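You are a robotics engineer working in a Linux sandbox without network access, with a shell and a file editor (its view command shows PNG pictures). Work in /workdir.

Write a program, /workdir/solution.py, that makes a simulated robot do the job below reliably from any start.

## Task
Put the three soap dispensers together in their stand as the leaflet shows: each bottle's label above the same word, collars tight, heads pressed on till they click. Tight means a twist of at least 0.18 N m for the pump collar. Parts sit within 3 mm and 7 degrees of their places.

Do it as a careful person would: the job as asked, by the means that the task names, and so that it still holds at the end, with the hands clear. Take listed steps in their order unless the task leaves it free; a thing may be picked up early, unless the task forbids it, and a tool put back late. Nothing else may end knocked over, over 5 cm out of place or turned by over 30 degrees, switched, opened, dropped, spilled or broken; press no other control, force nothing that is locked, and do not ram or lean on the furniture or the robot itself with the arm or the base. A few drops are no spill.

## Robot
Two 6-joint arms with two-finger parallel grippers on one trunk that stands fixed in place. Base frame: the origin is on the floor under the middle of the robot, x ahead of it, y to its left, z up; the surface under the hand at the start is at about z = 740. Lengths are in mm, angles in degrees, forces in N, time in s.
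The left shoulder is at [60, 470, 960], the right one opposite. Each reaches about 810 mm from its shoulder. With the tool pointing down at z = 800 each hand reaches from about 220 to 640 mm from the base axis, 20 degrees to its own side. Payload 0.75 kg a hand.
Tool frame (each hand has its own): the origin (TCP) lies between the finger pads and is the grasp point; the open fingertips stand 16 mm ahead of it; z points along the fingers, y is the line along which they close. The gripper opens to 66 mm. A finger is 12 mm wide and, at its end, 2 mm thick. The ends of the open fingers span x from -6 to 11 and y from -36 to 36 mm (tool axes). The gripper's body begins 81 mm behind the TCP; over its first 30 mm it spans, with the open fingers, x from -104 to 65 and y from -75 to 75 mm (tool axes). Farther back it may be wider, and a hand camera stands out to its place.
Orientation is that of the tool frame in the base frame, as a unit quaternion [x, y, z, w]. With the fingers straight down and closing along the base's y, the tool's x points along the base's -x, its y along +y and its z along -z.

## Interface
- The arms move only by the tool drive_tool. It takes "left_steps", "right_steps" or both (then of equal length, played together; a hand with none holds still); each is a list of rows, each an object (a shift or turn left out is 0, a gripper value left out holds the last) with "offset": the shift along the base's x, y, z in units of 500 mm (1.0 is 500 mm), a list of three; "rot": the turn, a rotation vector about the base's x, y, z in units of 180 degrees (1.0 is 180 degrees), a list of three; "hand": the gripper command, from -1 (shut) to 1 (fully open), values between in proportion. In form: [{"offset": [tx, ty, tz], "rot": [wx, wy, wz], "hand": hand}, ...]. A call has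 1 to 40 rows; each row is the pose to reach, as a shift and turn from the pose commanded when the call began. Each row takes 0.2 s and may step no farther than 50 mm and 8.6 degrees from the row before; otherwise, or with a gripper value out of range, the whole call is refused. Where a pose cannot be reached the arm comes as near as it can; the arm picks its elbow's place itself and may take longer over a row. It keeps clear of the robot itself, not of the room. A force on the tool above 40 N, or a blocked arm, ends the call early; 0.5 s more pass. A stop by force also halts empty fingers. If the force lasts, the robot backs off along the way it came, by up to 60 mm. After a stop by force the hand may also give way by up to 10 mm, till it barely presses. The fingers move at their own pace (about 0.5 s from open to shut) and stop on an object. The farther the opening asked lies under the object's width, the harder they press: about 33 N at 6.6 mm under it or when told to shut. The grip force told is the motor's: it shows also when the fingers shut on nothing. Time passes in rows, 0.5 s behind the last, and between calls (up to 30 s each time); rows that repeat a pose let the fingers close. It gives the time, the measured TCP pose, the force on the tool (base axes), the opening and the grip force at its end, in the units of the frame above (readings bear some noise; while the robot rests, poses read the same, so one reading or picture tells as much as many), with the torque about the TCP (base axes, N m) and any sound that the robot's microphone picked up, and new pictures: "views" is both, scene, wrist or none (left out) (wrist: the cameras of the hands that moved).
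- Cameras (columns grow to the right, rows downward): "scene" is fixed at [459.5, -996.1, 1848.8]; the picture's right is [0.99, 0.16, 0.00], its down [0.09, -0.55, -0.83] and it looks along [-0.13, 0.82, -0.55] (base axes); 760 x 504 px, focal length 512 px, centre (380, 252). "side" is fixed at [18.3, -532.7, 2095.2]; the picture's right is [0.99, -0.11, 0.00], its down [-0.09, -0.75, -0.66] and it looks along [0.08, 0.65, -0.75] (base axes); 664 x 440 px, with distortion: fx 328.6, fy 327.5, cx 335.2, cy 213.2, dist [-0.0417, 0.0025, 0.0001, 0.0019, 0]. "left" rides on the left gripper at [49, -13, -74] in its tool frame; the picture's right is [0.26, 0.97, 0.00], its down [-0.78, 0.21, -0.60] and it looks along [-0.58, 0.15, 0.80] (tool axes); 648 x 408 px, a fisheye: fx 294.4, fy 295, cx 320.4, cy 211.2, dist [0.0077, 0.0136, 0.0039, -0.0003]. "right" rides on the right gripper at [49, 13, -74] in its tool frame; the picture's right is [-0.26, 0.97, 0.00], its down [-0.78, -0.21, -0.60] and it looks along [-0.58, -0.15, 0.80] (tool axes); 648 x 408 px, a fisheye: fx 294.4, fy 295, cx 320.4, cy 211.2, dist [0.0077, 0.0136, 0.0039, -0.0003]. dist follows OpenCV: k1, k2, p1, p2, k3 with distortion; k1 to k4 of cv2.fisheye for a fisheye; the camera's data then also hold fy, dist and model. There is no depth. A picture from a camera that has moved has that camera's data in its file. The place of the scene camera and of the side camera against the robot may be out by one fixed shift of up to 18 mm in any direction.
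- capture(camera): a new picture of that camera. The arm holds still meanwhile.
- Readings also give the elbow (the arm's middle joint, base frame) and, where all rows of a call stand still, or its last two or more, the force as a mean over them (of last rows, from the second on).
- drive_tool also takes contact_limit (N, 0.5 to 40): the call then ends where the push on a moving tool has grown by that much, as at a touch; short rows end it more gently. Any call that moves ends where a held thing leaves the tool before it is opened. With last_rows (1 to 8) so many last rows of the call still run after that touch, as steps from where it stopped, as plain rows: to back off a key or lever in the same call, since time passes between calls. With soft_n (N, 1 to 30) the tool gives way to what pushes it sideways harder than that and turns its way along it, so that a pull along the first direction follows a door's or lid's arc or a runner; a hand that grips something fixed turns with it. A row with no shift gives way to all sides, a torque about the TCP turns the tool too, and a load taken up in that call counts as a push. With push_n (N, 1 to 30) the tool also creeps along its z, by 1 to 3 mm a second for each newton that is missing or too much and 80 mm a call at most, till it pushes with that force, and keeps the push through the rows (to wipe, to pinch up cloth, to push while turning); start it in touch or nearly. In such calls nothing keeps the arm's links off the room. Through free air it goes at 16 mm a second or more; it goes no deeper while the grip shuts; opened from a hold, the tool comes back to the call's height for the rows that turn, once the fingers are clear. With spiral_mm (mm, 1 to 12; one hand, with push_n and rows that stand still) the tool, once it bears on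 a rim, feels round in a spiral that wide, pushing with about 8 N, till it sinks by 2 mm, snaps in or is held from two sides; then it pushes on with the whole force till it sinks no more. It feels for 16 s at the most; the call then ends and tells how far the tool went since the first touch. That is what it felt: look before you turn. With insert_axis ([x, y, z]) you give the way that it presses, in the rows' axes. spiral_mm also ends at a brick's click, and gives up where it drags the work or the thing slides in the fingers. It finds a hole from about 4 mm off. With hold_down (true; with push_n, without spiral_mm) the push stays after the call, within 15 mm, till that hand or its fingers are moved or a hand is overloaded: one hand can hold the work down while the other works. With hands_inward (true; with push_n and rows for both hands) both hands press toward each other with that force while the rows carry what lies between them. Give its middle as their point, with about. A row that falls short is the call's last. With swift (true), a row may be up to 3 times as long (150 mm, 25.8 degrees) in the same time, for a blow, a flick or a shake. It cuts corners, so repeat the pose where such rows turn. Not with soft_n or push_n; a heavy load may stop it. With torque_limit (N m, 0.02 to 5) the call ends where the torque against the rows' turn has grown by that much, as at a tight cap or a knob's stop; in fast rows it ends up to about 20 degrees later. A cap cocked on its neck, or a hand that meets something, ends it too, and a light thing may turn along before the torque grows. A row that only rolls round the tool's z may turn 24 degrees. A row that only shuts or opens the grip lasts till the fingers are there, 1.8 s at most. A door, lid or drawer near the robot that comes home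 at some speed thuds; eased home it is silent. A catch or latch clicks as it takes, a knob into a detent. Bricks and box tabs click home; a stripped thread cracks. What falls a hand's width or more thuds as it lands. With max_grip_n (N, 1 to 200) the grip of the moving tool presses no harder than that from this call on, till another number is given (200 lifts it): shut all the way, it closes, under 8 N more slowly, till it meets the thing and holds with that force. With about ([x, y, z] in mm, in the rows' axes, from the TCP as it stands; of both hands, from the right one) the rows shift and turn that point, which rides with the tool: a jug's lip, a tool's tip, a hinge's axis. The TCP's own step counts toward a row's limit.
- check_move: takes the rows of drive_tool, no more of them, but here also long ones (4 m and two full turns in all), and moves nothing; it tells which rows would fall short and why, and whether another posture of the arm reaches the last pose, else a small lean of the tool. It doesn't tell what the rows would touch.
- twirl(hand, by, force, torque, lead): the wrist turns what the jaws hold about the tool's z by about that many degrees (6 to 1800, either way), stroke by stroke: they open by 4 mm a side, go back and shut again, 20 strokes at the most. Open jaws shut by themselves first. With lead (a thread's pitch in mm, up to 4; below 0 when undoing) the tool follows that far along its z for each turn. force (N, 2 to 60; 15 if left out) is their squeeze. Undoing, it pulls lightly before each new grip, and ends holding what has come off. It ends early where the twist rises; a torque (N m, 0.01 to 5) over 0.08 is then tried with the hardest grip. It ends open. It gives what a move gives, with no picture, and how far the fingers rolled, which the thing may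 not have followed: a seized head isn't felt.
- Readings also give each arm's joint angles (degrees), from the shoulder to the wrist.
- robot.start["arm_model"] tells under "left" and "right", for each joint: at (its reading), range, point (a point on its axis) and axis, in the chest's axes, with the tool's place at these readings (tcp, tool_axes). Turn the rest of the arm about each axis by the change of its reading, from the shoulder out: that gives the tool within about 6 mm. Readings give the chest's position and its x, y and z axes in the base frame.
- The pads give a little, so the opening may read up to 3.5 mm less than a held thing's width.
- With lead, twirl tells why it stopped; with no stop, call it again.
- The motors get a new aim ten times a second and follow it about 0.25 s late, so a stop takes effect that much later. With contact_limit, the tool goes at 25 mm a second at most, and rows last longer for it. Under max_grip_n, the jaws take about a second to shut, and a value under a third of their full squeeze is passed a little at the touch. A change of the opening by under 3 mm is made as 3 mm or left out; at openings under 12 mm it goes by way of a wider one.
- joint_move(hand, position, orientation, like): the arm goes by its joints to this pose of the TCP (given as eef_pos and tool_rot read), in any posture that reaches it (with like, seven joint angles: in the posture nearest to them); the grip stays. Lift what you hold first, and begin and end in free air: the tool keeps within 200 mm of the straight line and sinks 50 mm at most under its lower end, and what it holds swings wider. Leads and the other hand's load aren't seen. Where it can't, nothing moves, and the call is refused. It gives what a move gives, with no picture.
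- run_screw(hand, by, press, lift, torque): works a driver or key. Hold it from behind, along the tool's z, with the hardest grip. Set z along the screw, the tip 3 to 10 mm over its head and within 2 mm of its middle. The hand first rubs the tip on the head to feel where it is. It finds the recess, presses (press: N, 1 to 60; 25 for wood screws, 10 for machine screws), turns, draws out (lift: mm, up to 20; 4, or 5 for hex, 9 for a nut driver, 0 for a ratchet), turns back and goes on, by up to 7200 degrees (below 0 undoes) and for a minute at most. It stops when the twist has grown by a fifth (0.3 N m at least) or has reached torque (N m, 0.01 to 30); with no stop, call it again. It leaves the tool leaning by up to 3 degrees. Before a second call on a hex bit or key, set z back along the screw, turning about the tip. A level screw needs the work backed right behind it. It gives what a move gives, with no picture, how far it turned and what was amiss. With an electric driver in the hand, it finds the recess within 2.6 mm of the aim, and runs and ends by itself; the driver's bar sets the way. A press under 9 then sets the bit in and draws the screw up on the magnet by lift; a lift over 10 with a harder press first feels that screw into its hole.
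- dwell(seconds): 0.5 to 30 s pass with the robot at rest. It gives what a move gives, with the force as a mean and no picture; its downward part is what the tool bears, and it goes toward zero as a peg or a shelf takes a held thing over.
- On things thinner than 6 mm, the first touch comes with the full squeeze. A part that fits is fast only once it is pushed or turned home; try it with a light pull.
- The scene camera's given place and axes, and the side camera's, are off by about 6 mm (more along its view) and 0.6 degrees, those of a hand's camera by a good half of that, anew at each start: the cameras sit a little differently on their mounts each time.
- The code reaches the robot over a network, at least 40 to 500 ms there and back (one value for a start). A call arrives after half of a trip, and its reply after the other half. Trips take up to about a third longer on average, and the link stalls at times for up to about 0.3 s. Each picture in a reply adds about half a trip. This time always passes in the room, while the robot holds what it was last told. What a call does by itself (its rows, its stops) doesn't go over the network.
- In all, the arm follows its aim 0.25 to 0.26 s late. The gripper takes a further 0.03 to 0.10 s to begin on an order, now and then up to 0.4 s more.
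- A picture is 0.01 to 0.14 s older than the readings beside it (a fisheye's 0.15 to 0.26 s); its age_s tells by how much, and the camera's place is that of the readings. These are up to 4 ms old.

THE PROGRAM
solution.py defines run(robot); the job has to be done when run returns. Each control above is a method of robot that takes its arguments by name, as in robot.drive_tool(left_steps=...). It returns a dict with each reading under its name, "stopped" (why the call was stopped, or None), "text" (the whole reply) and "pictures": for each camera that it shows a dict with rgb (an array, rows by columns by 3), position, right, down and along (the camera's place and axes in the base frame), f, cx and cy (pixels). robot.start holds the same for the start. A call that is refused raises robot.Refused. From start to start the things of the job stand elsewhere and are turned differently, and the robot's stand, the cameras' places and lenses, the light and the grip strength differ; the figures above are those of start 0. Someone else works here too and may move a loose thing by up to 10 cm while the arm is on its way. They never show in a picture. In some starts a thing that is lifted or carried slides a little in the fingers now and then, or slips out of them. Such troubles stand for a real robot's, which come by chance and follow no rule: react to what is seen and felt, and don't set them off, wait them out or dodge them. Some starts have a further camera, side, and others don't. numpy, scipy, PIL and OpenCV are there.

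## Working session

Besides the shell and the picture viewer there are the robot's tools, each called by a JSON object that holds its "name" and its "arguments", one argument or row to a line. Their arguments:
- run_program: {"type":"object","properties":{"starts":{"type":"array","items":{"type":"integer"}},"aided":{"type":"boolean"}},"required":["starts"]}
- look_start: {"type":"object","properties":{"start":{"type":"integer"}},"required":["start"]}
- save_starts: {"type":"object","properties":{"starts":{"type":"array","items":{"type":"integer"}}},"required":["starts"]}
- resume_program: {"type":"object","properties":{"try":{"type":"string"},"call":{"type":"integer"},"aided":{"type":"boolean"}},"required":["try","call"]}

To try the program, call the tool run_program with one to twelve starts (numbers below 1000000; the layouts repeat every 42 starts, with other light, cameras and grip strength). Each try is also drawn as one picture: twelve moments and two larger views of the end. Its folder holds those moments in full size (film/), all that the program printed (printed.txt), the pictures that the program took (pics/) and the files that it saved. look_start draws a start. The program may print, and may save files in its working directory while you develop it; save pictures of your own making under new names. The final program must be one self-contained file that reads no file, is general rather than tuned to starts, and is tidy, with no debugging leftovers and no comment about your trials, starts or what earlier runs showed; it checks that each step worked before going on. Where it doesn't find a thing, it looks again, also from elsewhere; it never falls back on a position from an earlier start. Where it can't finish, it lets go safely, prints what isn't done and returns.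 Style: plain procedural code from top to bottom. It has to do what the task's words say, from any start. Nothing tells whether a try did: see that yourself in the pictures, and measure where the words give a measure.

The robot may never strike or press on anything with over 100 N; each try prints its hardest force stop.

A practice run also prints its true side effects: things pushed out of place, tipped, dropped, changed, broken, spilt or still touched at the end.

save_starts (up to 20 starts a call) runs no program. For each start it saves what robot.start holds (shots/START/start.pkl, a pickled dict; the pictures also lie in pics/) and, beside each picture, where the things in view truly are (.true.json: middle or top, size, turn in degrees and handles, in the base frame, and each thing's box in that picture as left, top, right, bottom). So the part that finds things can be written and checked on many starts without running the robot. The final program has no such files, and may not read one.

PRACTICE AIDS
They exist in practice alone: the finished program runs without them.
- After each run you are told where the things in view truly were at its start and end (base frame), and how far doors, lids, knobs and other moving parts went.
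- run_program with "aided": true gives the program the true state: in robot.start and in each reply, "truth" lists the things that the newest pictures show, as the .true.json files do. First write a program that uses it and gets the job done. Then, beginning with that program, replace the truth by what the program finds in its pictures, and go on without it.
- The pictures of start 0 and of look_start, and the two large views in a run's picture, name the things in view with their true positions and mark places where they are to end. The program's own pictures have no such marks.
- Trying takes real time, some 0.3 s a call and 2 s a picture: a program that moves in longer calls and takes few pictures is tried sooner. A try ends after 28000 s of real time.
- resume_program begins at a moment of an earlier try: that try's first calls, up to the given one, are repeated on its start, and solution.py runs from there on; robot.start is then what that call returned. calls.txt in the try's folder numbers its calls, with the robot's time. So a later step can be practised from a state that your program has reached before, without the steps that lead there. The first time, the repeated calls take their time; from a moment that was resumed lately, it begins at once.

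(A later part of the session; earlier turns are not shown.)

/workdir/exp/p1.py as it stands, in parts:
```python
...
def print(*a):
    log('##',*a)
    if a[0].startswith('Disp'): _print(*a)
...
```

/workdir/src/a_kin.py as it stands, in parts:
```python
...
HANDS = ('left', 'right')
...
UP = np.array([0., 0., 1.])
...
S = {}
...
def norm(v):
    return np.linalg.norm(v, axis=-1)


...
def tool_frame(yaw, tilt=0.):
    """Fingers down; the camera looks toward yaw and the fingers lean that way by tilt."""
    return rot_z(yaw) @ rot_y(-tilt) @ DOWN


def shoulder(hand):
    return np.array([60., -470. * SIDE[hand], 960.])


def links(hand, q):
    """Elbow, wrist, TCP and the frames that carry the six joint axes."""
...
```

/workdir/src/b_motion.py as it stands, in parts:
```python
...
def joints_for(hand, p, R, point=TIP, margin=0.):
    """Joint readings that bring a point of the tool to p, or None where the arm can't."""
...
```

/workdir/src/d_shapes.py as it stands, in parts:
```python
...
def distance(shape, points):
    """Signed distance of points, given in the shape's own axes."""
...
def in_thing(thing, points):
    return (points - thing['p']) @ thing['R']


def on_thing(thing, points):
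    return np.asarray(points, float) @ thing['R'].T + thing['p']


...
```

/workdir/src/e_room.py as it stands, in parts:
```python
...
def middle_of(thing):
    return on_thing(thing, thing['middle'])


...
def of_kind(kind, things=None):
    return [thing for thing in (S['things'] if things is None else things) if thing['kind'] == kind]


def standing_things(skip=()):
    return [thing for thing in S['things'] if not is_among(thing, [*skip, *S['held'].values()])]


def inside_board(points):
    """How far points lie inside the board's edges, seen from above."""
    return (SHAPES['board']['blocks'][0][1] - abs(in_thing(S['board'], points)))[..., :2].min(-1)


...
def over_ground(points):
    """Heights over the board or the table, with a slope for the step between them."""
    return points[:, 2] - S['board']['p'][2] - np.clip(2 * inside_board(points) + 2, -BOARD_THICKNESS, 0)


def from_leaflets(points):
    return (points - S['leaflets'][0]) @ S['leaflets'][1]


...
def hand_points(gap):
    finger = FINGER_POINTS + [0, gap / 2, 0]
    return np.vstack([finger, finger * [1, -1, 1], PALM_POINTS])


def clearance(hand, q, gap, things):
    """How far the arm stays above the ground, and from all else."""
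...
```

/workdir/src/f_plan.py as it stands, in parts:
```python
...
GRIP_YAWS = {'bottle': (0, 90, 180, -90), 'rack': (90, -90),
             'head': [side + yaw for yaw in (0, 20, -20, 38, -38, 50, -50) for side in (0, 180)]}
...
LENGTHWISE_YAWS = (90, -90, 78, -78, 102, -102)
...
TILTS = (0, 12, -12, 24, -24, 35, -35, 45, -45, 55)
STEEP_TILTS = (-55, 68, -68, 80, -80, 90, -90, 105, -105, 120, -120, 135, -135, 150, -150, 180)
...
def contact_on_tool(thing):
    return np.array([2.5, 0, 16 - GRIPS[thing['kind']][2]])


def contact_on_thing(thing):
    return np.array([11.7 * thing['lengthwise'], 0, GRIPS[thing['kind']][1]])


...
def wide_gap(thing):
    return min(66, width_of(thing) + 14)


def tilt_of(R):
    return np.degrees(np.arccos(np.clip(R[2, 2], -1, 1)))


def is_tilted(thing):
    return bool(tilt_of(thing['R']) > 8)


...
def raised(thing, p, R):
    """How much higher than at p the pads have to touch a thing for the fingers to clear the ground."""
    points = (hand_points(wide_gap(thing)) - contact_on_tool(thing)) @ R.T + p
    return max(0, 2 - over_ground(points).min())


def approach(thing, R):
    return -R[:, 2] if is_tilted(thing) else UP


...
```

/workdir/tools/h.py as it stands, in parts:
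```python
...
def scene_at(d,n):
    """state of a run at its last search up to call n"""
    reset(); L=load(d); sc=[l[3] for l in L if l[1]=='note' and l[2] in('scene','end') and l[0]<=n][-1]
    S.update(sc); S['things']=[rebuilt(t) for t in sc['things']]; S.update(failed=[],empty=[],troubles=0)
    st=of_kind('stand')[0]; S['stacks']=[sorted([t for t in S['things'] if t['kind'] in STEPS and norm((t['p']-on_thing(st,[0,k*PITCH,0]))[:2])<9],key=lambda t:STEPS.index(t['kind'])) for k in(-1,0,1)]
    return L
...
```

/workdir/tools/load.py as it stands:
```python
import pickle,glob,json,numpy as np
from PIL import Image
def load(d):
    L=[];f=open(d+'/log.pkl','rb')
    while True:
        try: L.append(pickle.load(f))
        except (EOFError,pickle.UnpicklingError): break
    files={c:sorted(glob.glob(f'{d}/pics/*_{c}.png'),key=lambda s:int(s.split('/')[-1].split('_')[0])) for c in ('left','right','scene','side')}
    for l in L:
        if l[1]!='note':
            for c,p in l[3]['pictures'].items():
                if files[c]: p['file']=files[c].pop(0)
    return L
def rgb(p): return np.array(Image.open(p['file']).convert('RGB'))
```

```bash
cd /workdir && cat > /tmp/w2.py <<'EOF'
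exec(open('/workdir/tools/h.py').read())
def culprit(h,q,gap,others):
    elbow,wrist,p,R,_=links(h,q+S['offset'][h]); L=hand_points(gap); P=L@R.T+p
    d={'leaf':from_leaflets(P),'ground':over_ground(P)+.5}
    for t in others:
        d[t['kind']+'%d'%t['p'][1]]=distance(t['shape'],in_thing(t,P))
    k=min(d,key=lambda k:d[k].min()+100*(k=='ground')); return '%s %.1f at %s'%(k,d[k].min(),L[d[k].argmin()].round())
def why2(t):
    others=standing_things([t])
    for lw in (False,True):
      t['lengthwise']=lw; c=on_thing(t,contact_on_thing(t)); out=[]
      for h in HANDS:
        for tilt in TILTS+STEEP_TILTS*is_tilted(t):
            for yaw in LENGTHWISE_YAWS if lw else GRIP_YAWS['head']:
                R=t['R']@tool_frame(yaw,tilt); r=raised(t,c,R); q=joints_for(h,c+r*UP,R,contact_on_tool(t),2); q2=joints_for(h,c+r*UP+45*approach(t,R),R,contact_on_tool(t),2)
                if q is None or q2 is None: continue
                a,b=clearance(h,q,wide_gap(t),others); a2,b2=clearance(h,q2,66,others); k=min(b,b2,8)-r
                out.append((k,'lw%d %s tilt %d yaw %d lean %.0f roll %.0f raised %.1f beside %.1f %.1f q3 %.0f q5 %.0f %s'%(lw,h[0],tilt,yaw,tilt_of(-R),np.degrees(np.arcsin(R[2,1])),r,b,b2,q[2],q[4],culprit(h,q,wide_gap(t),others))))
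      for o in sorted(out)[::-1][:4]: print('   ',o[1])
CASES=((1109,175,(615,-289)),(1120,165,(640,-100)),(1110,174,(640,160)),(1116,167,(655,-125)))
def case(s,n,xy):
    scene_at('/workdir/runs/020_start%d'%s,n); t=min(of_kind('head'),key=lambda t:norm(t['p'][:2]-xy)); S['things']=[u for u in S['things'] if u is t or u['kind'] in('rack','stand','bottle')]
    return t
if __name__=='__main__':
  for c in CASES:
    t=case(*c); m=middle_of(t)
    print(c,'mid',m.round(),'axis',t['R'][:,2].round(2),'spout',t['R'][:,0].round(2),'in board %.0f leaflet %.0f'%(inside_board(m),from_leaflets(m)),'board z',S['board']['p'][2].round(),'reach',[norm((m-shoulder(h))[:2]).round() for h in HANDS],'rack',of_kind('rack')[0]['p'].round(), S['leaflets'][1])
    why2(t)
EOF
python /tmp/w2.py
```

```text
(1109, 175, (615, -289)) mid [ 619. -289.  755.] axis [ 0.77  0.   -0.64] spout [-0.11 -0.98 -0.14] in board -33 leaflet 12 board z 751.0 reach [np.float64(942.0), np.float64(587.0)] rack [435. -99. 752.] [-0.87 -0.01  0.5 ]
    lw0 r tilt 150 yaw 50 lean 27 roll -22 raised 4.4 beside 0.1 30.0 q3 66 q5 51 leaf 0.1 at [ -1. -22.  16.]
    lw0 r tilt 180 yaw 50 lean 50 roll -22 raised 6.0 beside 1.3 30.0 q3 97 q5 21 leaf 1.3 at [ -1. -22.  16.]
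    lw0 r tilt -150 yaw 230 lean 27 roll 22 raised 3.9 beside -1.7 30.0 q3 68 q5 50 leaf -1.7 at [ 8. 22. 16.]
    lw0 r tilt 150 yaw 38 lean 33 roll -31 raised 6.5 beside 0.5 30.0 q3 66 q5 53 leaf 0.5 at [ -1. -22.  16.]
    lw1 r tilt 150 yaw 78 lean 20 roll -1 raised 0.0 beside 0.0 30.0 q3 73 q5 41 leaf 0.0 at [ -1. -34.  16.]
    lw1 r tilt 180 yaw 78 lean 50 roll -1 raised 2.0 beside 1.3 30.0 q3 98 q5 21 leaf 1.3 at [ -1. -34.  16.]
    lw1 r tilt -135 yaw -102 lean 5 roll 1 raised 0.0 beside -1.5 24.3 q3 52 q5 66 leaf -1.5 at [ 8. 32. 16.]
    lw1 r tilt -150 yaw -102 lean 20 roll 1 raised 0.0 beside -1.6 30.0 q3 74 q5 40 leaf -1.6 at [ 8. 32. 16.]
(1120, 165, (640, -100)) mid [ 643. -101.  748.] axis [ 0.97 -0.21  0.12] spout [-0.18 -0.96 -0.23] in board -14 leaflet 31 board z 748.0 reach [np.float64(816.0), np.float64(690.0)] rack [454.  81. 750.] [-0.87 -0.01  0.5 ]
    lw0 r tilt 105 yaw 130 lean 57 roll 53 raised 20.8 beside 22.8 30.0 q3 64 q5 28 leaf 22.8 at [ -1. -22.  16.]
    lw0 r tilt -105 yaw -50 lean 57 roll -53 raised 24.0 beside 23.0 30.0 q3 65 q5 27 leaf 23.0 at [ 8. 22. 16.]
    lw0 r tilt 120 yaw 130 lean 63 roll 53 raised 30.3 beside 27.5 30.0 q3 74 q5 19 leaf 27.5 at [ -1. -22.  16.]
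    lw0 r tilt -120 yaw -50 lean 63 roll -53 raised 35.5 beside 29.1 30.0 q3 75 q5 19 leaf 29.1 at [ 8. 22. 16.]
    lw1 r tilt -120 yaw -90 lean 39 roll -13 raised 12.3 beside 24.2 30.0 q3 51 q5 38 leaf 24.2 at [  8. -33.  16.]
    lw1 r tilt 120 yaw 90 lean 39 roll 13 raised 13.5 beside 25.7 30.0 q3 50 q5 39 leaf 25.7 at [-1. 34. 16.]
    lw1 r tilt 135 yaw 90 lean 53 roll 13 raised 16.4 beside 27.6 30.0 q3 58 q5 37 leaf 27.6 at [-1. 34. 16.]
    lw1 r tilt -105 yaw -78 lean 33 roll -25 raised 17.0 beside 24.8 30.0 q3 51 q5 37 leaf 24.8 at [ 8. 33. 16.]
(1110, 174, (640, 160)) mid [645. 160. 748.] axis [ 0.95 -0.27  0.15] spout [ 0.3   0.92 -0.26] in board -15 leaflet 23 board z 749.0 reach [np.float64(662.0), np.float64(860.0)] rack [ 553. -111.  749.] [-0.87  0.    0.5 ]
    lw0 l tilt -120 yaw 130 lean 45 roll -24 raised 9.0 beside 14.5 30.0 q3 52 q5 45 leaf 14.5 at [ 8. 22. 16.]
    lw0 l tilt 120 yaw -50 lean 45 roll 24 raised 10.2 beside 15.9 30.0 q3 50 q5 46 leaf 15.9 at [ -1. -22.  16.]
    lw0 l tilt 135 yaw -50 lean 58 roll 24 raised 17.4 beside 20.1 30.0 q3 68 q5 34 leaf 20.1 at [ -1. -22.  16.]
    lw0 l tilt 135 yaw -38 lean 63 roll 36 raised 22.7 beside 19.8 30.0 q3 62 q5 45 leaf 19.8 at [ -1. -22.  16.]
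    lw1 l tilt 105 yaw -78 lean 24 roll -3 raised 2.5 beside -0.7 30.0 q3 42 q5 48 leaf -0.7 at [-1. 34. 16.]
    lw1 l tilt 120 yaw -78 lean 39 roll -3 raised 3.1 beside -0.4 30.0 q3 65 q5 19 leaf -0.4 at [-1. 34. 16.]
    lw1 l tilt -120 yaw 102 lean 39 roll 3 raised 1.6 beside -1.9 30.0 q3 67 q5 18 leaf -1.9 at [  8. -33.  16.]
    lw1 l tilt 105 yaw -90 lean 28 roll -15 raised 9.1 beside -1.1 30.0 q3 46 q5 45 leaf -1.1 at [-1. 34. 16.]
(1116, 167, (655, -125)) mid [ 655. -125.  743.] axis [ 0. -0. -1.] spout [-0.16  0.99 -0.  ] in board -40 leaflet 19 board z 748.0 reach [np.float64(842.0), np.float64(688.0)] rack [539.  65. 747.] [-0.87 -0.01  0.5 ]
    lw0 r tilt 135 yaw 50 lean 45 roll 0 raised 6.8 beside 1.0 26.5 q3 60 q5 24 leaf 1.0 at [ 8. 22. 16.]
    lw0 r tilt -135 yaw 230 lean 45 roll -0 raised 8.5 beside 1.9 27.4 q3 59 q5 25 leaf 1.9 at [ -1. -22.  16.]
    lw0 r tilt 150 yaw 50 lean 30 roll 0 raised 7.0 beside 0.2 24.0 q3 39 q5 47 leaf 0.2 at [ 8. 22. 16.]
    lw0 r tilt 135 yaw 38 lean 45 roll 0 raised 6.8 beside -0.7 18.8 q3 52 q5 37 leaf -0.7 at [-1. 22. 16.]
    lw1 r tilt -135 yaw -90 lean 45 roll -0 raised 8.5 beside 11.4 30.0 q3 56 q5 28 leaf 11.4 at [ -1. -34.  16.]
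    lw1 r tilt -135 yaw -78 lean 45 roll -0 raised 8.5 beside 14.3 14.2 q3 46 q5 41 leaf 14.3 at [-1. 34. 16.]
    lw1 r tilt -150 yaw -102 lean 30 roll -0 raised 8.2 beside 5.3 30.0 q3 36 q5 46 leaf 5.3 at [ -1. -34.  16.]
    lw1 r tilt 150 yaw 78 lean 30 roll 0 raised 7.0 beside 3.7 30.0 q3 40 q5 44 leaf 3.7 at [ 8. 33. 16.]
```

```bash
cd /workdir && sed -n '/RELAY rack \[423/,$p' runs/020_start1093/dev.txt | cut -c1-170; sed -n '/RELAY rack \[421/,$p' runs/020_start1128/dev.txt | grep -v pose | cut -c1-170;  sed -n '/RELAY rack \[541/,/LOOK/p' runs/020_start1116/dev.txt | cut -c1-170; cat tools/calls.py; python tools/calls.py runs/020_start1093 147 158; python tools/calls.py runs/020_start1128 176 186
```

```text
147 513s RELAY rack [423.3 152.1 753.5] yaw -0 tilt 0 None s0.49 right cost 140 grip 90/55 to [ 550. -108.  753.] lean 0 cpu 73
148 518s     pick rack d [0.2 0.1 0.3] [ 0.   0.  -0.1] s0.54/67 
151 523s     grip 35.5 True
152 524s   ! ['stopped in row 5 (right hand): the force on the tool passed its limit at 40 N (the readings are from after the stop); the commanded pose is now the me']
152 524s ## While clearing the hands, a move ended early: stopped in row 5 (right hand): the force on the tool passed its limit at 40 N (the readings are from after the s
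152 524s PUT BACK right
154 527s   ! ['stopped in row 5 (right hand): the force on the tool passed its limit at 40 N (the readings are from after the stop); the commanded pose is now the me']
154 527s ## While clearing the hands, a move ended early: stopped in row 5 (right hand): the force on the tool passed its limit at 40 N (the readings are from after the s
154 527s PUT BACK right
156 533s    trim right [-0.5 -2.3 -9.5] 0
157 535s     carry 755 [-0.4  0.5 -0.3]
159 538s     set_down rack d [-0.5  2.2  0.8] [ 0.  -0.   0.4] s0.48/60 
160 544s ## Dispenser 1: done
160 544s ## Dispenser 2: done
160 544s ## Dispenser 3: done
176 668s RELAY rack [421.3  60.9 751.5] yaw 1 tilt 0 None s0.51 right cost 86 grip 90/24 to [ 549. -225.  751.] lean 0 cpu 84
177 673s     pick rack d [-0.1 -0.4  0.2] [ 0. -0.  0.] s0.61/112 
181 680s     grip 35.8 True
182 682s PUT BACK right
185 687s    trim right [-2.6 -3.4 -6.3] 0
185 687s ## While clearing the hands, the rack has left the hand.
185 687s LOOK AGAIN [array([ 549.12, -224.5 ,  750.65]), array([421.02,  45.18, 925.03])]
186 690s    trim right [1.8 3.9 8.8] 1
187 694s    trim right [1.7 0.8 5.8] 2
189 703s looked [421.02  45.18 750.39] [('right', 287), ('left', 269), ('left', 271)]
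189 703s searched 20 cpu 86
189 703s RELAY rack [424.8  57.4 752.4] yaw 1 tilt 0 None s0.55 right cost 85 grip 90/24 to [ 549. -225.  751.] lean 0 cpu 86
191 717s     pick rack d [-1.5 -0.2  0.3] [0.  0.  1.2] s0.56/110 
193 722s     grip 35.8 True
194 724s PUT BACK right
197 729s ## While clearing the hands, the rack has left the hand.
197 729s ## Dispenser 1: done
197 729s ## Dispenser 2: done
197 729s ## Dispenser 3: done
143 471s RELAY rack [541.6 -31.  747.9] yaw -0 tilt 0 None s0.53 left cost 127 grip -90/55 to [542.  64. 748.] lean 0 cpu 93
144 493s     pick rack d [ 0.2 -0.5 -1.2] [ 0.   0.  -0.1] s0.55/65 
146 496s     grip 35.8 True
147 498s   ! ['stopped in row 5 (left hand): the force on the tool passed its limit at 40 N (the readings are from after the stop); the commanded pose is now the mea']
147 498s ## Trying again, as a move ended early: stopped in row 5 (left hand): the force on the tool passed its limit at 40 N (the readings are from after the stop); the 
147 498s PUT BACK left
149 501s   ! ['stopped in row 5 (left hand): the force on the tool passed its limit at 40 N (the readings are from after the stop); the commanded pose is now the mea']
149 501s ## Trying again, as a move ended early: stopped in row 5 (left hand): the force on the tool passed its limit at 40 N (the readings are from after the stop); the 
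149 501s PUT BACK left
152 508s     carry 750 [-2.9  1.1 -0.6]
154 511s     set_down rack d [-2.7  0.6 -0.7] [ 0.   0.  -0.7] s0.60/65 ('T', [444, 262], -90.0, 0, [740.0, 752.0])
154 511s LOOK AGAIN [array([541.62,  64.48, 747.91])]
exec(open('/workdir/tools/h.py').read())
L=[l for l in load(sys.argv[1]) if l[1]!='note']; a,b=int(sys.argv[2]),int(sys.argv[3]); cmd={}
for l in L:
    o=l[3]
    for h in HANDS:
        p,R=np.array(o[h+'_eef_pos']),Rotation.from_quat(o[h+'_tool_rot']).as_matrix(); rows=l[2].get(h+'_steps')
        if l[0]==0: cmd[h]=p,R
        if rows:
            cmd[h]=(p,R) if o['stopped'] else (cmd[h][0]+500*np.array(rows[-1]['offset']),rot(180*np.array(rows[-1]['rot']))@cmd[h][1])
            if a<=l[0]<=b:
                q,qc=inverse(h,p,R),inverse(h,*cmd[h])
                print(l[0],h[0],len(rows),p,'c-m',(cmd[h][0]-p).round(1),rotvec(cmd[h][1]@R.T).round(1),'q',None if q is None else q.round(),'F',np.round(o[h+'_ft_force']),o[h+'_opening'],[x[:70] for x in o['text'].splitlines() if not x.startswith(('left_','right_','clock','chest','left joints','right joints','stops so far','head pan'))] or '')
print('real %.0f s'%(L[-1][4]-L[0][4]))
147 r 5 [ 444.3 -146.4  817.2] c-m [ 6.8  6.8 15.2] [ 0.7 -2.1  0. ] q [40. 40. 77. -0. 64.  1.] F [ 1.  1. -5.] 65.9 
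148 r 19 [420.2 144.6 877.6] c-m [1.7 1.9 1.8] [ 0.4 -0.9 -1. ] q [ 51.  59.  44.  50.  42. -67.] F [-5. -6.  3.] 65.9 
149 r 5 [421.5 142.8 833.8] c-m [3.4 2.5 2.3] [ 0.5 -1.2 -1.2] q [ 51.  63.  45.  55.  39. -72.] F [-7. -9.  4.] 50.0 
150 r 2 [421.6 143.3 834.5] c-m [3.7 2.3 3.1] [ 0.8 -1.1 -1.2] q [ 51.  63.  45.  55.  40. -73.] F [-3. -4.  4.] 50.0 
151 r 3 [422.4 142.9 834.4] c-m [2.6 2.1 2.7] [ 0.2 -1.  -1.1] q [ 51.  63.  45.  55.  40. -73.] F [0. 0. 3.] 35.5 
152 r 19 [418.3 136.6 846.9] c-m [0. 0. 0.] [0. 0. 0.] q [ 51.  62.  43.  49.  44. -64.] F [3. 5. 1.] 35.5 ['stopped in row 5 (right hand): the force on the tool passed its limit ']
153 r 2 [418.1 136.6 846.4] c-m [0.2 0.  0.5] [ 0.  -0.2  0.1] q [ 51.  62.  43.  49.  44. -64.] F [4. 4. 1.] 35.5 
154 r 19 [413.2 130.6 858.3] c-m [0. 0. 0.] [0. 0. 0.] q [ 51.  61.  41.  44.  49. -56.] F [4. 4. 0.] 35.5 ['stopped in row 5 (right hand): the force on the tool passed its limit ']
155 r 2 [413.2 130.7 857.6] c-m [ 0.  -0.1  0.7] [-0.1 -0.1  0. ] q [ 51.  61.  41.  44.  49. -56.] F [5. 6. 0.] 35.5 
156 r 19 [ 547.  -118.9  870.2] c-m [ 0.2 -1.1 -6.1] [-0.5 -0.1  0.3] q [  21.   46.   71.   63.   59. -101.] F [-2. -1.  2.] 35.5 
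157 r 9 [ 546.9 -115.9  836.7] c-m [ 2.8  1.7 -1.8] [-0.3 -0.7  0.4] q [  21.   50.   71.   66.   58. -106.] F [-15.  -7.   3.] 35.5 
158 r 2 [ 547.6 -115.   838.2] c-m [ 1.6  0.5 -3.7] [-0.7 -0.6  0.4] q [  21.   50.   70.   66.   58. -106.] F [-12.  -4.   3.] 40.7 
real 1016 s
176 r 5 [ 519.6 -321.6  824.1] c-m [ 7.3  0.5 11.7] [-0.3 -2.3  0. ] q [ 15.  33.  89.   7.  55. -13.] F [ 2.  1. -7.] 65.5 
177 r 20 [429.8  63.1 899. ] c-m [ 2.2 -0.1 -2.7] [ 0.2 -1.2 -0.8] q [ 49.  53.  41.  24.  66. -45.] F [1. 2. 5.] 65.5 
178 r 7 [433.9  60.7 848.4] c-m [2.9 0.2 3.8] [ 0.3 -1.5 -0.7] q [ 49.  55.  46.  25.  59. -47.] F [5. 7. 2.] 50.4 
179 r 2 [436.2  63.3 858.4] c-m [0.5 1.2 2.6] [ 0.2 -1.4 -0.3] q [ 49.  55.  45.  25.  60. -47.] F [-14. -14.   1.] 50.4 
180 r 2 [435.   61.5 852.2] c-m [0.3 1.2 2.7] [ 0.3 -1.5 -0.2] q [ 49.  55.  45.  24.  59. -47.] F [5. 6. 2.] 50.4 
181 r 2 [434.8  61.5 852.1] c-m [0.9 1.2 3.4] [ 0.2 -1.5 -0.5] q [ 49.  55.  45.  25.  59. -47.] F [2. 2. 4.] 35.8 
182 r 21 [429.2  46.6 983.8] c-m [0. 0. 0.] [0. 0. 0.] q [ 48.  50.  31.  23.  79. -42.] F [14. 14.  3.] 0.0 ['stopped in row 6 (right hand): the held thing left the tool; the comma']
183 r 2 [429.1  46.6 983.8] c-m [0.1 0.  0. ] [0. 0. 0.] q [ 48.  50.  31.  23.  79. -42.] F [14. 14.  4.] 0.0 
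184 r 2 [428.9  46.6 994.9] c-m [  0.3   0.  -11.1] [-0.5  0.4 -0.1] q [ 47.  50.  29.  23.  80. -41.] F [-15. -15.  -4.] 40.0 
185 r 4 [ 418.    34.6 1017.7] c-m [-1.3 -1.1  3. ] [ 0.4 -0.4 -0.2] q [ 47.  47.  29.  23.  84. -40.] F [-2. -1. -4.] 66.0 
186 r 8 [426.3 -49.5 924. ] c-m [ 3.3 -0.6  1.4] [ 0.1 -0.7 -0.8] q [ 46.  41.  54.   7.  81. -43.] F [16. 16.  1.] 66.0 
real 1282 s
```

```bash
cd /workdir && cat > /tmp/c.py <<'EOF'
exec(open('/workdir/tools/h.py').read())
for d,ns in (('020_start1093',(151,152,154,156)),('020_start1128',(142,143,144,181,182)),('020_start1116',(146,147))):
  L=[l for l in load('/workdir/runs/'+d) if l[1]!='note']
  for l in L:
    if l[0] in ns:
        for h in HANDS:
            rows=l[2].get(h+'_steps')
            if rows:
                o=l[3]; R=Rotation.from_quat(o[h+'_tool_rot']).as_matrix()
                print(d,l[0],o[h+'_eef_pos'],R[:,2].round(2),o[h+'_wrist_torque'],o[h+'_ft_force'],o[h+'_grip_force'],o['clock'],o['stopped'] and o['text'][:400])
                if len(rows)>10:
                  for r in rows[:7]: print('    ',(np.array(r['offset'])*500).round(),(np.array(r['rot'])*180).round(1))
EOF
python /tmp/c.py
```

```text
020_start1093 151 [422.4, 142.9, 834.4] [-0.01  0.81 -0.58] [-0.27, -0.09, 0.13] [0.3, 0.5, 3.1] 31.9 522.6 None
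020_start1093 152 [418.3, 136.6, 846.9] [-0.04  0.77 -0.63] [-0.14, -0.01, 0.13] [3.1, 4.6, 0.8] 32.2 524.2 clock: 524.2
left_eef_pos: [274.6, 477.5, 1006.3]
left_tool_rot: [-0.095, 0.995, 0.031, 0.014]
left_ft_force: [1.5, -0.5, -0.2]
left_wrist_torque: [0.0, 0.05, 0.01]
left_opening: 65.9
left_grip_force: 0.0
left_joint angles: [1.5, -27.4, 0.0, 126.7, -3.8, 79.7, 13.1]
left_elbow: [-25.0, 471.9, 1254.1]
right_eef_pos: [418.3, 136.6, 846.9]
right_tool_rot: [-0.63, 0.647, 0.324, 0.282]
right_ft_force: 
     [ 0.  1. 27.] [ 0.8 -0.6  0.1]
     [ 2.  2. 66.] [ 1.7 -1.4  0.1]
     [ 1.  1. 99.] [ 1.6 -1.4  0. ]
     [  0.  -0. 132.] [ 1.6 -1.5 -0. ]
     [ -1.  -2. 165.] [ 1.5 -1.5 -0.1]
     [ 19. -27. 161.] [ 0.3 -1.2  0. ]
     [ 39. -54. 162.] [-0.3 -1.3  0.1]
020_start1093 154 [413.2, 130.6, 858.3] [-0.08  0.74 -0.67] [-0.15, 0.03, 0.13] [3.5, 4.1, 0.2] 31.8 526.9 clock: 526.9
left_eef_pos: [274.6, 477.5, 1006.3]
left_tool_rot: [-0.095, 0.995, 0.031, 0.014]
left_ft_force: [1.6, 0.1, 0.5]
left_wrist_torque: [-0.01, 0.0, -0.03]
left_opening: 65.9
left_grip_force: 0.1
left_joint angles: [1.5, -27.4, 0.0, 126.7, -3.8, 79.7, 13.1]
left_elbow: [-25.0, 471.9, 1254.1]
right_eef_pos: [413.2, 130.6, 858.3]
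right_tool_rot: [-0.627, 0.666, 0.322, 0.245]
right_ft_force:
     [ 1.  1. 27.] [ 0.9 -0.5 -0. ]
     [ 0.  0. 53.] [ 0.9 -0.6 -0.1]
     [-1. -1. 86.] [ 0.8 -0.6 -0.1]
     [ -2.  -3. 118.] [ 0.8 -0.6 -0.2]
     [ -3.  -7. 150.] [ 0.7 -0.7 -0.4]
     [ 19. -30. 145.] [-0.2 -0.6 -0.1]
     [ 39. -56. 145.] [-0.5 -0.8  0.1]
020_start1093 156 [547.0, -118.9, 870.2] [-0.02  0.81 -0.58] [-0.05, 0.09, 0.23] [-1.6, -0.9, 1.5] 32.6 532.6 None
     [ 1.  1. 27.] [ 1.  -0.7 -0. ]
     [ 0.  0. 52.] [ 1.  -0.7 -0.1]
     [-1. -1. 84.] [ 0.9 -0.7 -0.1]
     [ -3.  -4. 116.] [ 0.9 -0.8 -0.2]
     [ -6. -13. 145.] [ 0.8 -0.8 -0.3]
     [ 18. -33. 144.] [ 0.8 -1.3  0.2]
     [ 40. -56. 139.] [ 0.5 -1.4  0.5]
020_start1128 142 [562.5, -232.4, 850.1] [ 0.05  0.5  -0.86] [-0.08, 0.24, 0.18] [1.6, 0.2, 4.2] 0.0 549.8 None
020_start1128 143 [562.6, -232.6, 849.7] [ 0.05  0.5  -0.86] [-0.13, 0.4, 0.33] [4.4, 0.4, 5.8] 33.0 551.2 None
020_start1128 144 [429.0, 59.3, 890.8] [-0.05  0.5  -0.87] [-0.3, 0.14, 0.11] [2.1, 3.6, 2.4] 33.1 556.2 None
     [ 4.  1. 28.] [ 0.5 -1.5  0.1]
     [ 3.  2. 58.] [ 0.9 -2.   0.5]
     [-0.  3. 90.] [ 1.1 -2.   1.1]
     [ -3.   3. 121.] [ 1.4 -2.   1.7]
     [ -5.   3. 153.] [ 1.5 -2.   2.4]
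     [ -7.  20. 157.] [ 1.2 -0.6  2.9]
     [-12.  51. 152.] [0.9 0.5 3.3]
020_start1128 181 [434.8, 61.5, 852.1] [-0.03  0.5  -0.86] [-0.44, -0.12, 0.04] [1.9, 2.1, 3.7] 32.8 679.7 None
020_start1128 182 [429.2, 46.6, 983.8] [-0.06  0.5  -0.86] [-0.23, 0.23, 0.1] [14.5, 14.4, 3.4] 25.9 682.3 clock: 682.3
left_eef_pos: [272.2, 467.1, 1006.5]
left_tool_rot: [-0.11, 0.994, -0.021, 0.005]
left_ft_force: [1.7, 0.3, 0.3]
left_wrist_torque: [0.0, -0.04, -0.03]
left_opening: 65.9
left_grip_force: 0.1
left_joint angles: [-1.4, -27.7, 0.0, 126.7, 2.4, 80.2, 10.7]
left_elbow: [-27.1, 467.8, 1252.8]
right_eef_pos: [429.2, 46.6, 983.8]
right_tool_rot: [-0.675, 0.689, 0.208, 0.161]
right_ft_force: 
     [ 1.  3. 30.] [ 1.3 -0.9  0.2]
     [-1.  2. 58.] [ 1.6 -1.1  0.7]
     [-3.  1. 90.] [ 1.7 -1.1  1.4]
     [ -6.  -1. 109.] [ 1.  -0.4  2.2]
     [-14.  -9. 150.] [ 1.7 -1.1  2.6]
     [ -4. -26. 164.] [ 1.7 -1.4  2.8]
     [ 18. -48. 165.] [ 1.4 -1.9  2.8]
020_start1116 146 [533.6, -30.7, 826.1] [-0.02 -0.78 -0.62] [-0.23, -0.14, 0.16] [-14.0, 8.9, 2.6] 28.8 496.3 None
020_start1116 147 [533.1, -26.5, 854.0] [-0.04 -0.76 -0.65] [0.2, 0.08, -0.13] [3.3, -3.7, 0.8] 29.0 497.9 clock: 497.9
left_eef_pos: [533.1, -26.5, 854.0]
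left_tool_rot: [0.653, 0.633, -0.305, 0.283]
left_ft_force: [3.3, -3.7, 0.8]
left_wrist_torque: [0.2, 0.08, -0.13]
left_opening: 35.8
left_grip_force: 29.0
left_joint angles: [35.7, 64.9, 0.0, 34.5, 47.7, 59.5, -73.6]
left_elbow: [300.9, 297.1, 1034.0]
right_eef_pos: [267.8, -457.7, 1010.1]
right_tool_rot: [0.099, 0.994, 0.052, -0.001]
right_ft_forc
     [ 2. -1. 29.] [-0.6 -1.  -0.3]
     [ 3. -2. 59.] [-1.1 -1.7 -0.1]
     [ 2. -1. 90.] [-1.1 -1.7  0.2]
     [  2.   0. 121.] [-1.  -1.7  0.5]
     [ -0.   2. 152.] [-1.1 -1.7  0.9]
     [  4.  20. 160.] [-0.5 -1.2  0.8]
     [  6.  48. 158.] [-0.3 -1.2  0.7]
```

View /workdir/runs/020_start1128/film.png

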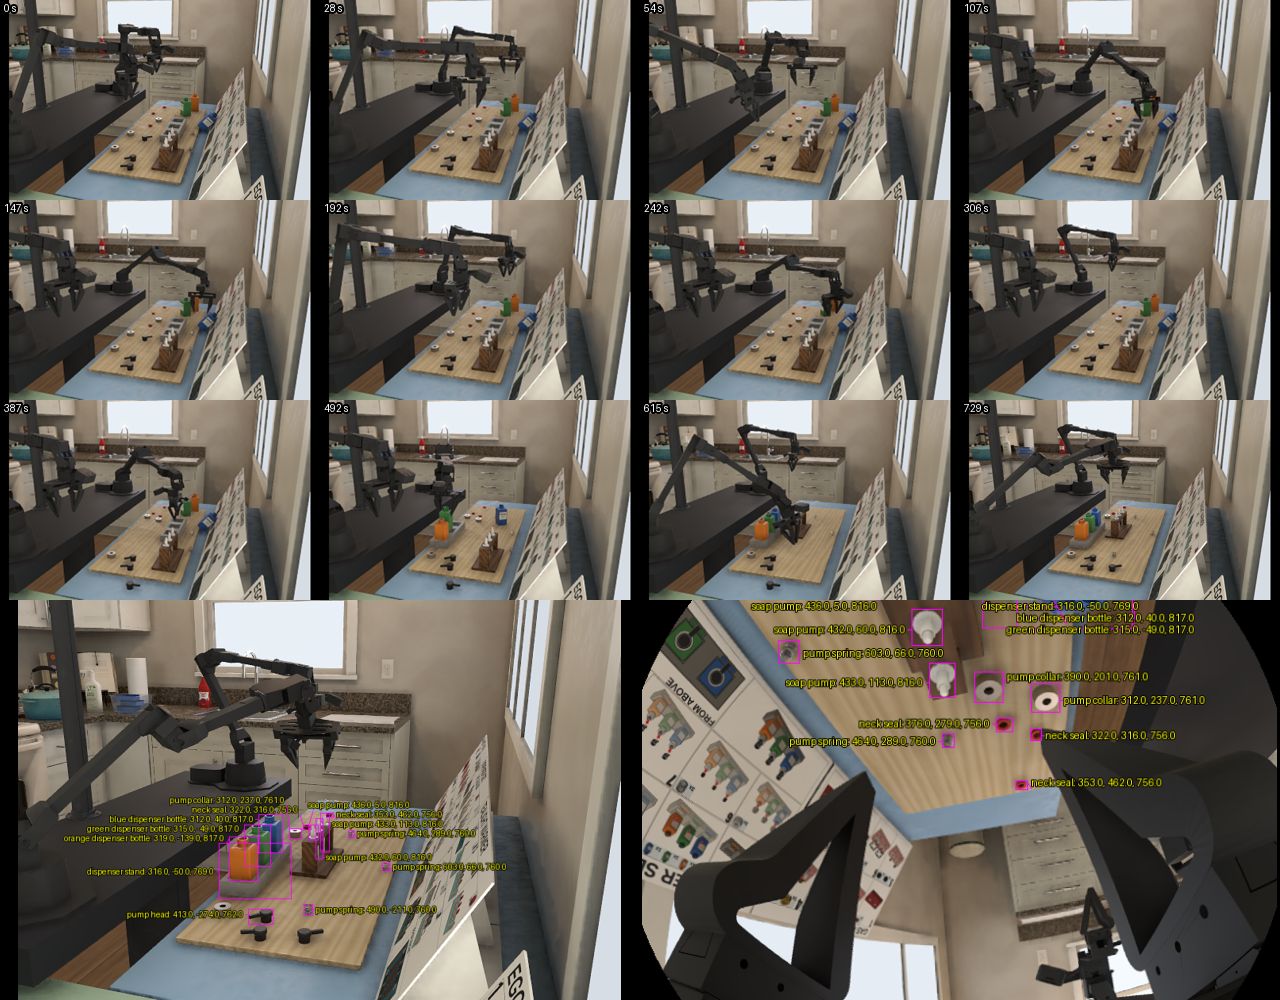

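```bash
cd /workdir && sed -n '/PULL stand \[514/,/RELAY seal \[301/p' runs/020_start1123/dev.txt | cut -c1-190; sed -n '/PULL stand \[506/,/LOOK/p' runs/020_start1102/dev.txt | cut -c1-190;  sed -n '/PULL stand \[505/,/RELAY/p' runs/020_start1124/dev.txt | cut -c1-190; sed -n '/RELAY bottleo \[557/,/FIT/p' runs/020_start1102/dev.txt | cut -c1-170; python tools/calls.py runs/020_start1102 109 119
```

```text
37 163s PULL stand [514.4 -70.7 750.8] yaw 92 tilt 0 ('T', [512, -76], -179.0, 1, [750.0, 786.0]) s0.61 to stand [570.1 -13.2 750.8] yaw 0 tilt 0
37 163s     right cost -247 grip -0/35 [  0.  125.5  25. ] 6
38 169s     pull stand d [-1.5 -1.4 -0.6] [ 0.   0.  -0.6] s0.54/267 ('T', [512, -76], -179.0, 1, [750.0, 786.0])
40 172s     grip 18.9 True
41 174s     haul [-0.7  0.1 -2. ] [-0.1 -0.3  0.8] [1. 8. 0.] 19.2
42 176s     haul [ 1.5  0.9 -1.9] [-0.2 -1.1  1.4] [3. 8. 1.] 19.2
43 177s     haul [3.  0.2 0.3] [-0.4 -1.9  2.3] [3. 7. 2.] 19.8
44 179s     haul [ 2.2 -0.3 -1.2] [-1.1 -2.   3.2] [3. 6. 1.] 20.5
45 181s     haul [ 0.7  0.7 -1.1] [-1.8 -1.8  4.2] [3. 5. 2.] 21.1
48 188s looked [549.29 -17.16 767.28] [('right', 302)]
48 188s     pull stand d [11.3 13.  -0.2] [ 0.  -0.   6.9] s0.51/497 ('T', [561, -11], 136.0, 1, [749.0, 787.0])
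48 188s PULL stand [560.5  -4.2 750.1] yaw 45 tilt 0 ('T', [561, -11], 136.0, 1, [749.0, 787.0]) s0.51 to stand [600.1  12.5 750.1] yaw 0 tilt 0
48 188s     left cost -444 grip -0/24 [  0.  125.5  25. ] 9
50 199s     pull stand d [ 0.6 -2.   0.9] [-0.  -0.   1.1] s0.48/128 ('T', [561, -11], 136.0, 1, [749.0, 787.0])
52 202s     grip 18.9 True
53 204s     haul [-4.1 -7.4 -0. ] [-1.1 -0.9  1.3] [5. 6. 0.] 19.8
54 205s     haul [3.7 2.8 0.1] [-0.1 -0.5  1.4] [7. 9. 0.] 19.2
55 206s     haul [0.3 0.7 0.2] [-0.7 -0.5  2.6] [ 7.  6. -0.] 19.8
56 207s     haul [3.  2.4 0.4] [-0.9 -0.7  2.2] [ 7.  5. -0.] 20.2
57 209s     haul [1.1 2.8 0.4] [-0.9 -0.4  2.6] [ 7.  3. -0.] 20.5
58 210s     haul [3.  4.7 0.2] [-0.9 -0.6  3.2] [ 6.  0. -0.] 20.8
59 211s     haul [5.4 5.7 0.1] [-1.2 -0.   2.7] [ 5. -3. -1.] 21.1
60 212s     haul [ 5.3  5.6 -0.7] [-1.7 -0.3  3.3] [ 2. -7. -1.] 21.8
63 220s looked [614.14  19.2  767.97] [('left', 300)]
63 220s     pull stand d [15.4  1.5 -0.6] [0.  0.  7.4] s0.53/282 ('T', [630, 15], 102.0, 3, [746.0, 787.0])
63 220s RELAY seal [301.6  12.2 752.7] yaw 30 tilt 0 ('T', [300, 9], -65.0, 0, [752.0, 761.0]) s0.65 right cost 0 grip 30/0 to [ 403. -448.  751.] lean 0 cpu 34
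22 125s PULL stand [506.  106.5 754.9] yaw -89 tilt 0 ('T', [511, 99], 0.0, 0, [752.0, 786.0]) s0.58 to stand [560.3 163.1 754.9] yaw -178 tilt 0
22 125s     left cost -476 grip 180/0 [   0.  -125.5   25. ] 9
23 131s     pull stand d [-0.5  0.3 -0.3] [-0.  -0.   0.4] s0.53/166 ('T', [511, 99], 0.0, 0, [752.0, 786.0])
25 135s     grip 19.0 True
26 137s     haul [-1.7  3.2 -1. ] [0.7 0.5 1.4] [1. 8. 0.] 19.0
27 139s     haul [-3.6 -0.4 -1. ] [0.6 0.5 3.1] [3. 6. 0.] 19.4
28 141s     haul [-1.6 -0.3 -1.1] [0.3 0.3 2.2] [6. 6. 1.] 20.0
29 143s     haul [ 4.   6.4 -0.9] [ 0.4 -0.   3.2] [8. 5. 1.] 19.8
30 144s     haul [ 7.3  9.4 -0.5] [-0.  -0.5  4.4] [8. 1. 2.] 19.8
31 146s     haul [ 6.3  9.6 -0.3] [-0.2 -0.3  4.9] [ 6. -3.  2.] 20.3
32 148s     haul [ 4.3  9.8 -0.3] [-0.3 -0.4  5.2] [ 4. -6.  2.] 21.0
33 150s     haul [ 3.6  9.3 -0.1] [-0.2 -0.2  5.3] [ 2. -7.  2.] 21.4
36 157s looked [575.26 172.89 771.57] [('left', 299)]
36 157s     pull stand d [8.7 3.7 0.9] [0.  0.  1.9] s0.32/308 ('T', [606, 170], -74.0, 0, [752.0, 786.0])
36 157s ## Trying again, as the stand is not where the hand left it.
36 157s LOOK AGAIN [array([583.97, 176.62, 772.5 ])]
84 315s PULL stand [505.2 149.3 750.6] yaw -11 tilt 0 ('T', [504, 152], 79.0, 0, [752.0, 786.0]) s0.63 to stand [332.6 -48.  750.6] yaw 0 tilt 0
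84 315s     left cost -478 grip -0/0 [ 0 45 25] 9
85 319s     pull stand d [-0.9 -0.3  0.1] [ 0.  0. -0.] s0.63/221 ('T', [504, 152], 79.0, 0, [752.0, 786.0])
87 322s     grip 38.2 True
88 324s     haul [11.5 19.5 -1.3] [ 0.2 -0.1  1.3] [-5. -6.  0.] 38.2
91 330s looked [496.01 144.86 767.61] [('left', 297)]
91 330s     pull stand d [ 0.9 -0.6  0.1] [ 0.   0.  -0.5] s0.57/396 ('T', [496, 147], 82.0, 0, [752.0, 786.0])
91 330s PULL stand [496.9 144.3 750.7] yaw -8 tilt 0 ('T', [496, 147], 82.0, 0, [752.0, 786.0]) s0.57 to stand [332.6 -48.  750.7] yaw 0 tilt 0
91 330s     left cost -478 grip -0/0 [ 0 45 25] 9
92 334s     pull stand d [-0.5  0.1 -0. ] [ 0.  0. -0.] s0.60/226 ('T', [496, 147], 82.0, 0, [752.0, 786.0])
94 338s     grip 38.2 True
95 339s     haul [10.  18.3 -1.7] [0.4 0.1 1.7] [-5. -6.  0.] 38.2
96 341s     haul [-1.7 -1.2 -1.7] [-0.4  0.2  0.3] [ -9. -12.   1.] 38.2
97 343s     haul [-8.9 -9.5 -1.6] [-0.6  0.6 -0.7] [ -9. -12.   1.] 38.2
98 344s     haul [-2.3 -1.  -1.4] [-0.2  0.3  1. ] [-5. -9.  2.] 38.2
99 346s     haul [10.3  8.6 -1.4] [0.  0.1 1.8] [-4. -9.  3.] 38.2
100 348s     haul [ 0.1 -1.4 -1.3] [-0.3  0.5  0.3] [ -8. -12.   3.] 38.2
101 349s     haul [-0.9 -1.1 -1.3] [-0.5  0.4  0.1] [ -8. -11.   4.] 38.2
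102 351s     haul [-4.6 -3.4 -1.2] [-0.6  0.4  0.2] [ -8. -11.   4.] 38.2
105 357s looked [328.73 -50.86 767.65] [('left', 300)]
105 357s     pull stand d [ 1.2  0.1 -0.2] [ 0.   0.  -0.2] s0.58/383 ('T', [329, -48], 90.0, 0, [752.0, 786.0])
105 357s     label blue [ 0.   -0.49 -2.1  -3.56]
105 357s     label green [ 0.48 -0.86 -0.12 -3.64]
105 357s     label orange [ 0.44 -0.34 -3.54 -2.2 ]
105 357s RELAY bottleb [620.3 376.4 752.4] yaw -26 tilt 0 ('T', [618, 381], 62.0, 0, [752.0, 859.0]) s0.66 left cost 83 grip 0/35 to [ 444. -100.  751.] lean 0 cpu 57
108 377s RELAY bottleo [557.1 598.1 753.6] yaw -71 tilt 0 ('T', [570, 590], 24.0, 0, [752.0, 859.0]) s0.57 left cost 91 grip 180/24 to [444. -58. 754.] lean 0 cpu 52
109 386s     pick bottle d [-0.6  0.7 -0.9] [0.  0.  4.4] s0.59/163 ('T', [570, 590], 24.0, 0, [752.0, 859.0])
111 390s     grip 49.3 True
112 398s    trim left [ -4.   -1.1 -21.1] 8
112 398s ## Trying again, as the left arm did not get to its goal.
112 398s PUT BACK left
114 403s    trim left [5.2 2.  7.9] 1
115 406s     carry 756 [ 2.6 -1.6 14.8]
117 410s     set_down bottle d [ 1.7 -4.2  0.8] [-0.   0.  -2.2] s0.62/128 ('T', [448, -67], -153.0, 0, [752.0, 859.0])
117 410s     label blue [ 3.01 -0.84 -0.51  0.  ]
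117 410s     label green [ 0.07 -0.31 -0.93 -4.05]
118 413s    trim left [ 0.7  1.4 18. ] 2
118 413s ## Trying again, as the left arm did not get to its goal.
118 413s     label blue [ 3.01 -0.84 -0.51  0.  ]
118 413s     label green [ 0.07 -0.31 -0.93 -4.05]
119 415s looked [445.59 -61.89 809.35] [('left', 218)]
119 415s     label orange [ 0.89  0.   -0.36 -4.31]
119 415s FIT bottleg [560.5 503.4 753.6] yaw -31 tilt 0 ('T', [573, 495], 59.0, 0, [752.0, 859.0]) s0.58 pocket 1 left cost 25 grip 90/12 cpu 52
109 l 8 [571.1 591.2 877.7] c-m [ 2.2 -0.2 -1.7] [-0.6 -0.4 -0.1] q [ -5.  40.  67. -23.  77. 112.] F [3. 0. 3.] 65.9 
110 l 7 [572.2 588.7 834.3] c-m [ 1.1  1.4 -3.5] [-0.7 -0.3  0.5] q [ -5.  45.  67. -23.  73. 117.] F [ 2. -1.  4.] 65.9 
111 l 2 [572.  588.9 833.8] c-m [ 1.6  1.2 -2.4] [-0.8 -0.3  0.3] q [ -5.  45.  67. -23.  73. 117.] F [-10.  -2.   5.] 49.3 
112 l 37 [437.3 -73.5 865.8] c-m [ 3.9 -1.2 19.9] [-1.1 -1.3  0.3] q [54. 54. 44.  3. 56. -6.] F [ 14. -18.  -2.] 49.3 
113 l 2 [437.3 -73.4 866. ] c-m [ 4.1 -1.4 20.2] [-1.1 -1.3  0.3] q [54. 54. 44.  3. 56. -6.] F [  8. -13.  -2.] 49.3 
114 l 10 [446.5 -70.4 894.8] c-m [ 1.  -1.6 12. ] [-0.5 -1.   0.3] q [53. 52. 44.  4. 57. -6.] F [  8. -11.   1.] 49.3 
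115 l 13 [443.1 -72.1 858.9] c-m [-0.3 -2.5  0.9] [ 0.3 -0.6  0.2] q [54. 53. 49.  4. 50. -7.] F [ 1. -3.  4.] 49.3 
116 l 3 [442.9 -72.1 859.2] c-m [ 3.4 -3.8 20.3] [-1.4 -1.3  0.3] q [54. 53. 49.  4. 50. -6.] F [ 7. -9. -3.] 59.2 
117 l 5 [444.9 -74.7 915.3] c-m [ 2.5 -1.4 25.5] [-1.6 -1.8  0.3] q [54. 50. 44.  4. 56. -6.] F [ 11. -16.  -3.] 65.9 
118 l 12 [452.4  57.1 863.1] c-m [ 3.  -1.5 -3.4] [ 0.3 -0.9  0.8] q [ 36.  35.  87.  51.  40. -86.] F [ 2. -1.  4.] 65.9 
119 l 7 [451.5  53.6 843.5] c-m [ 1.5 -1.  -1.7] [ 0.2 -0.7  0.6] q [ 37.  37.  87.  51.  38. -86.] F [-0.  1.  4.] 65.9 
real 1110 s
```

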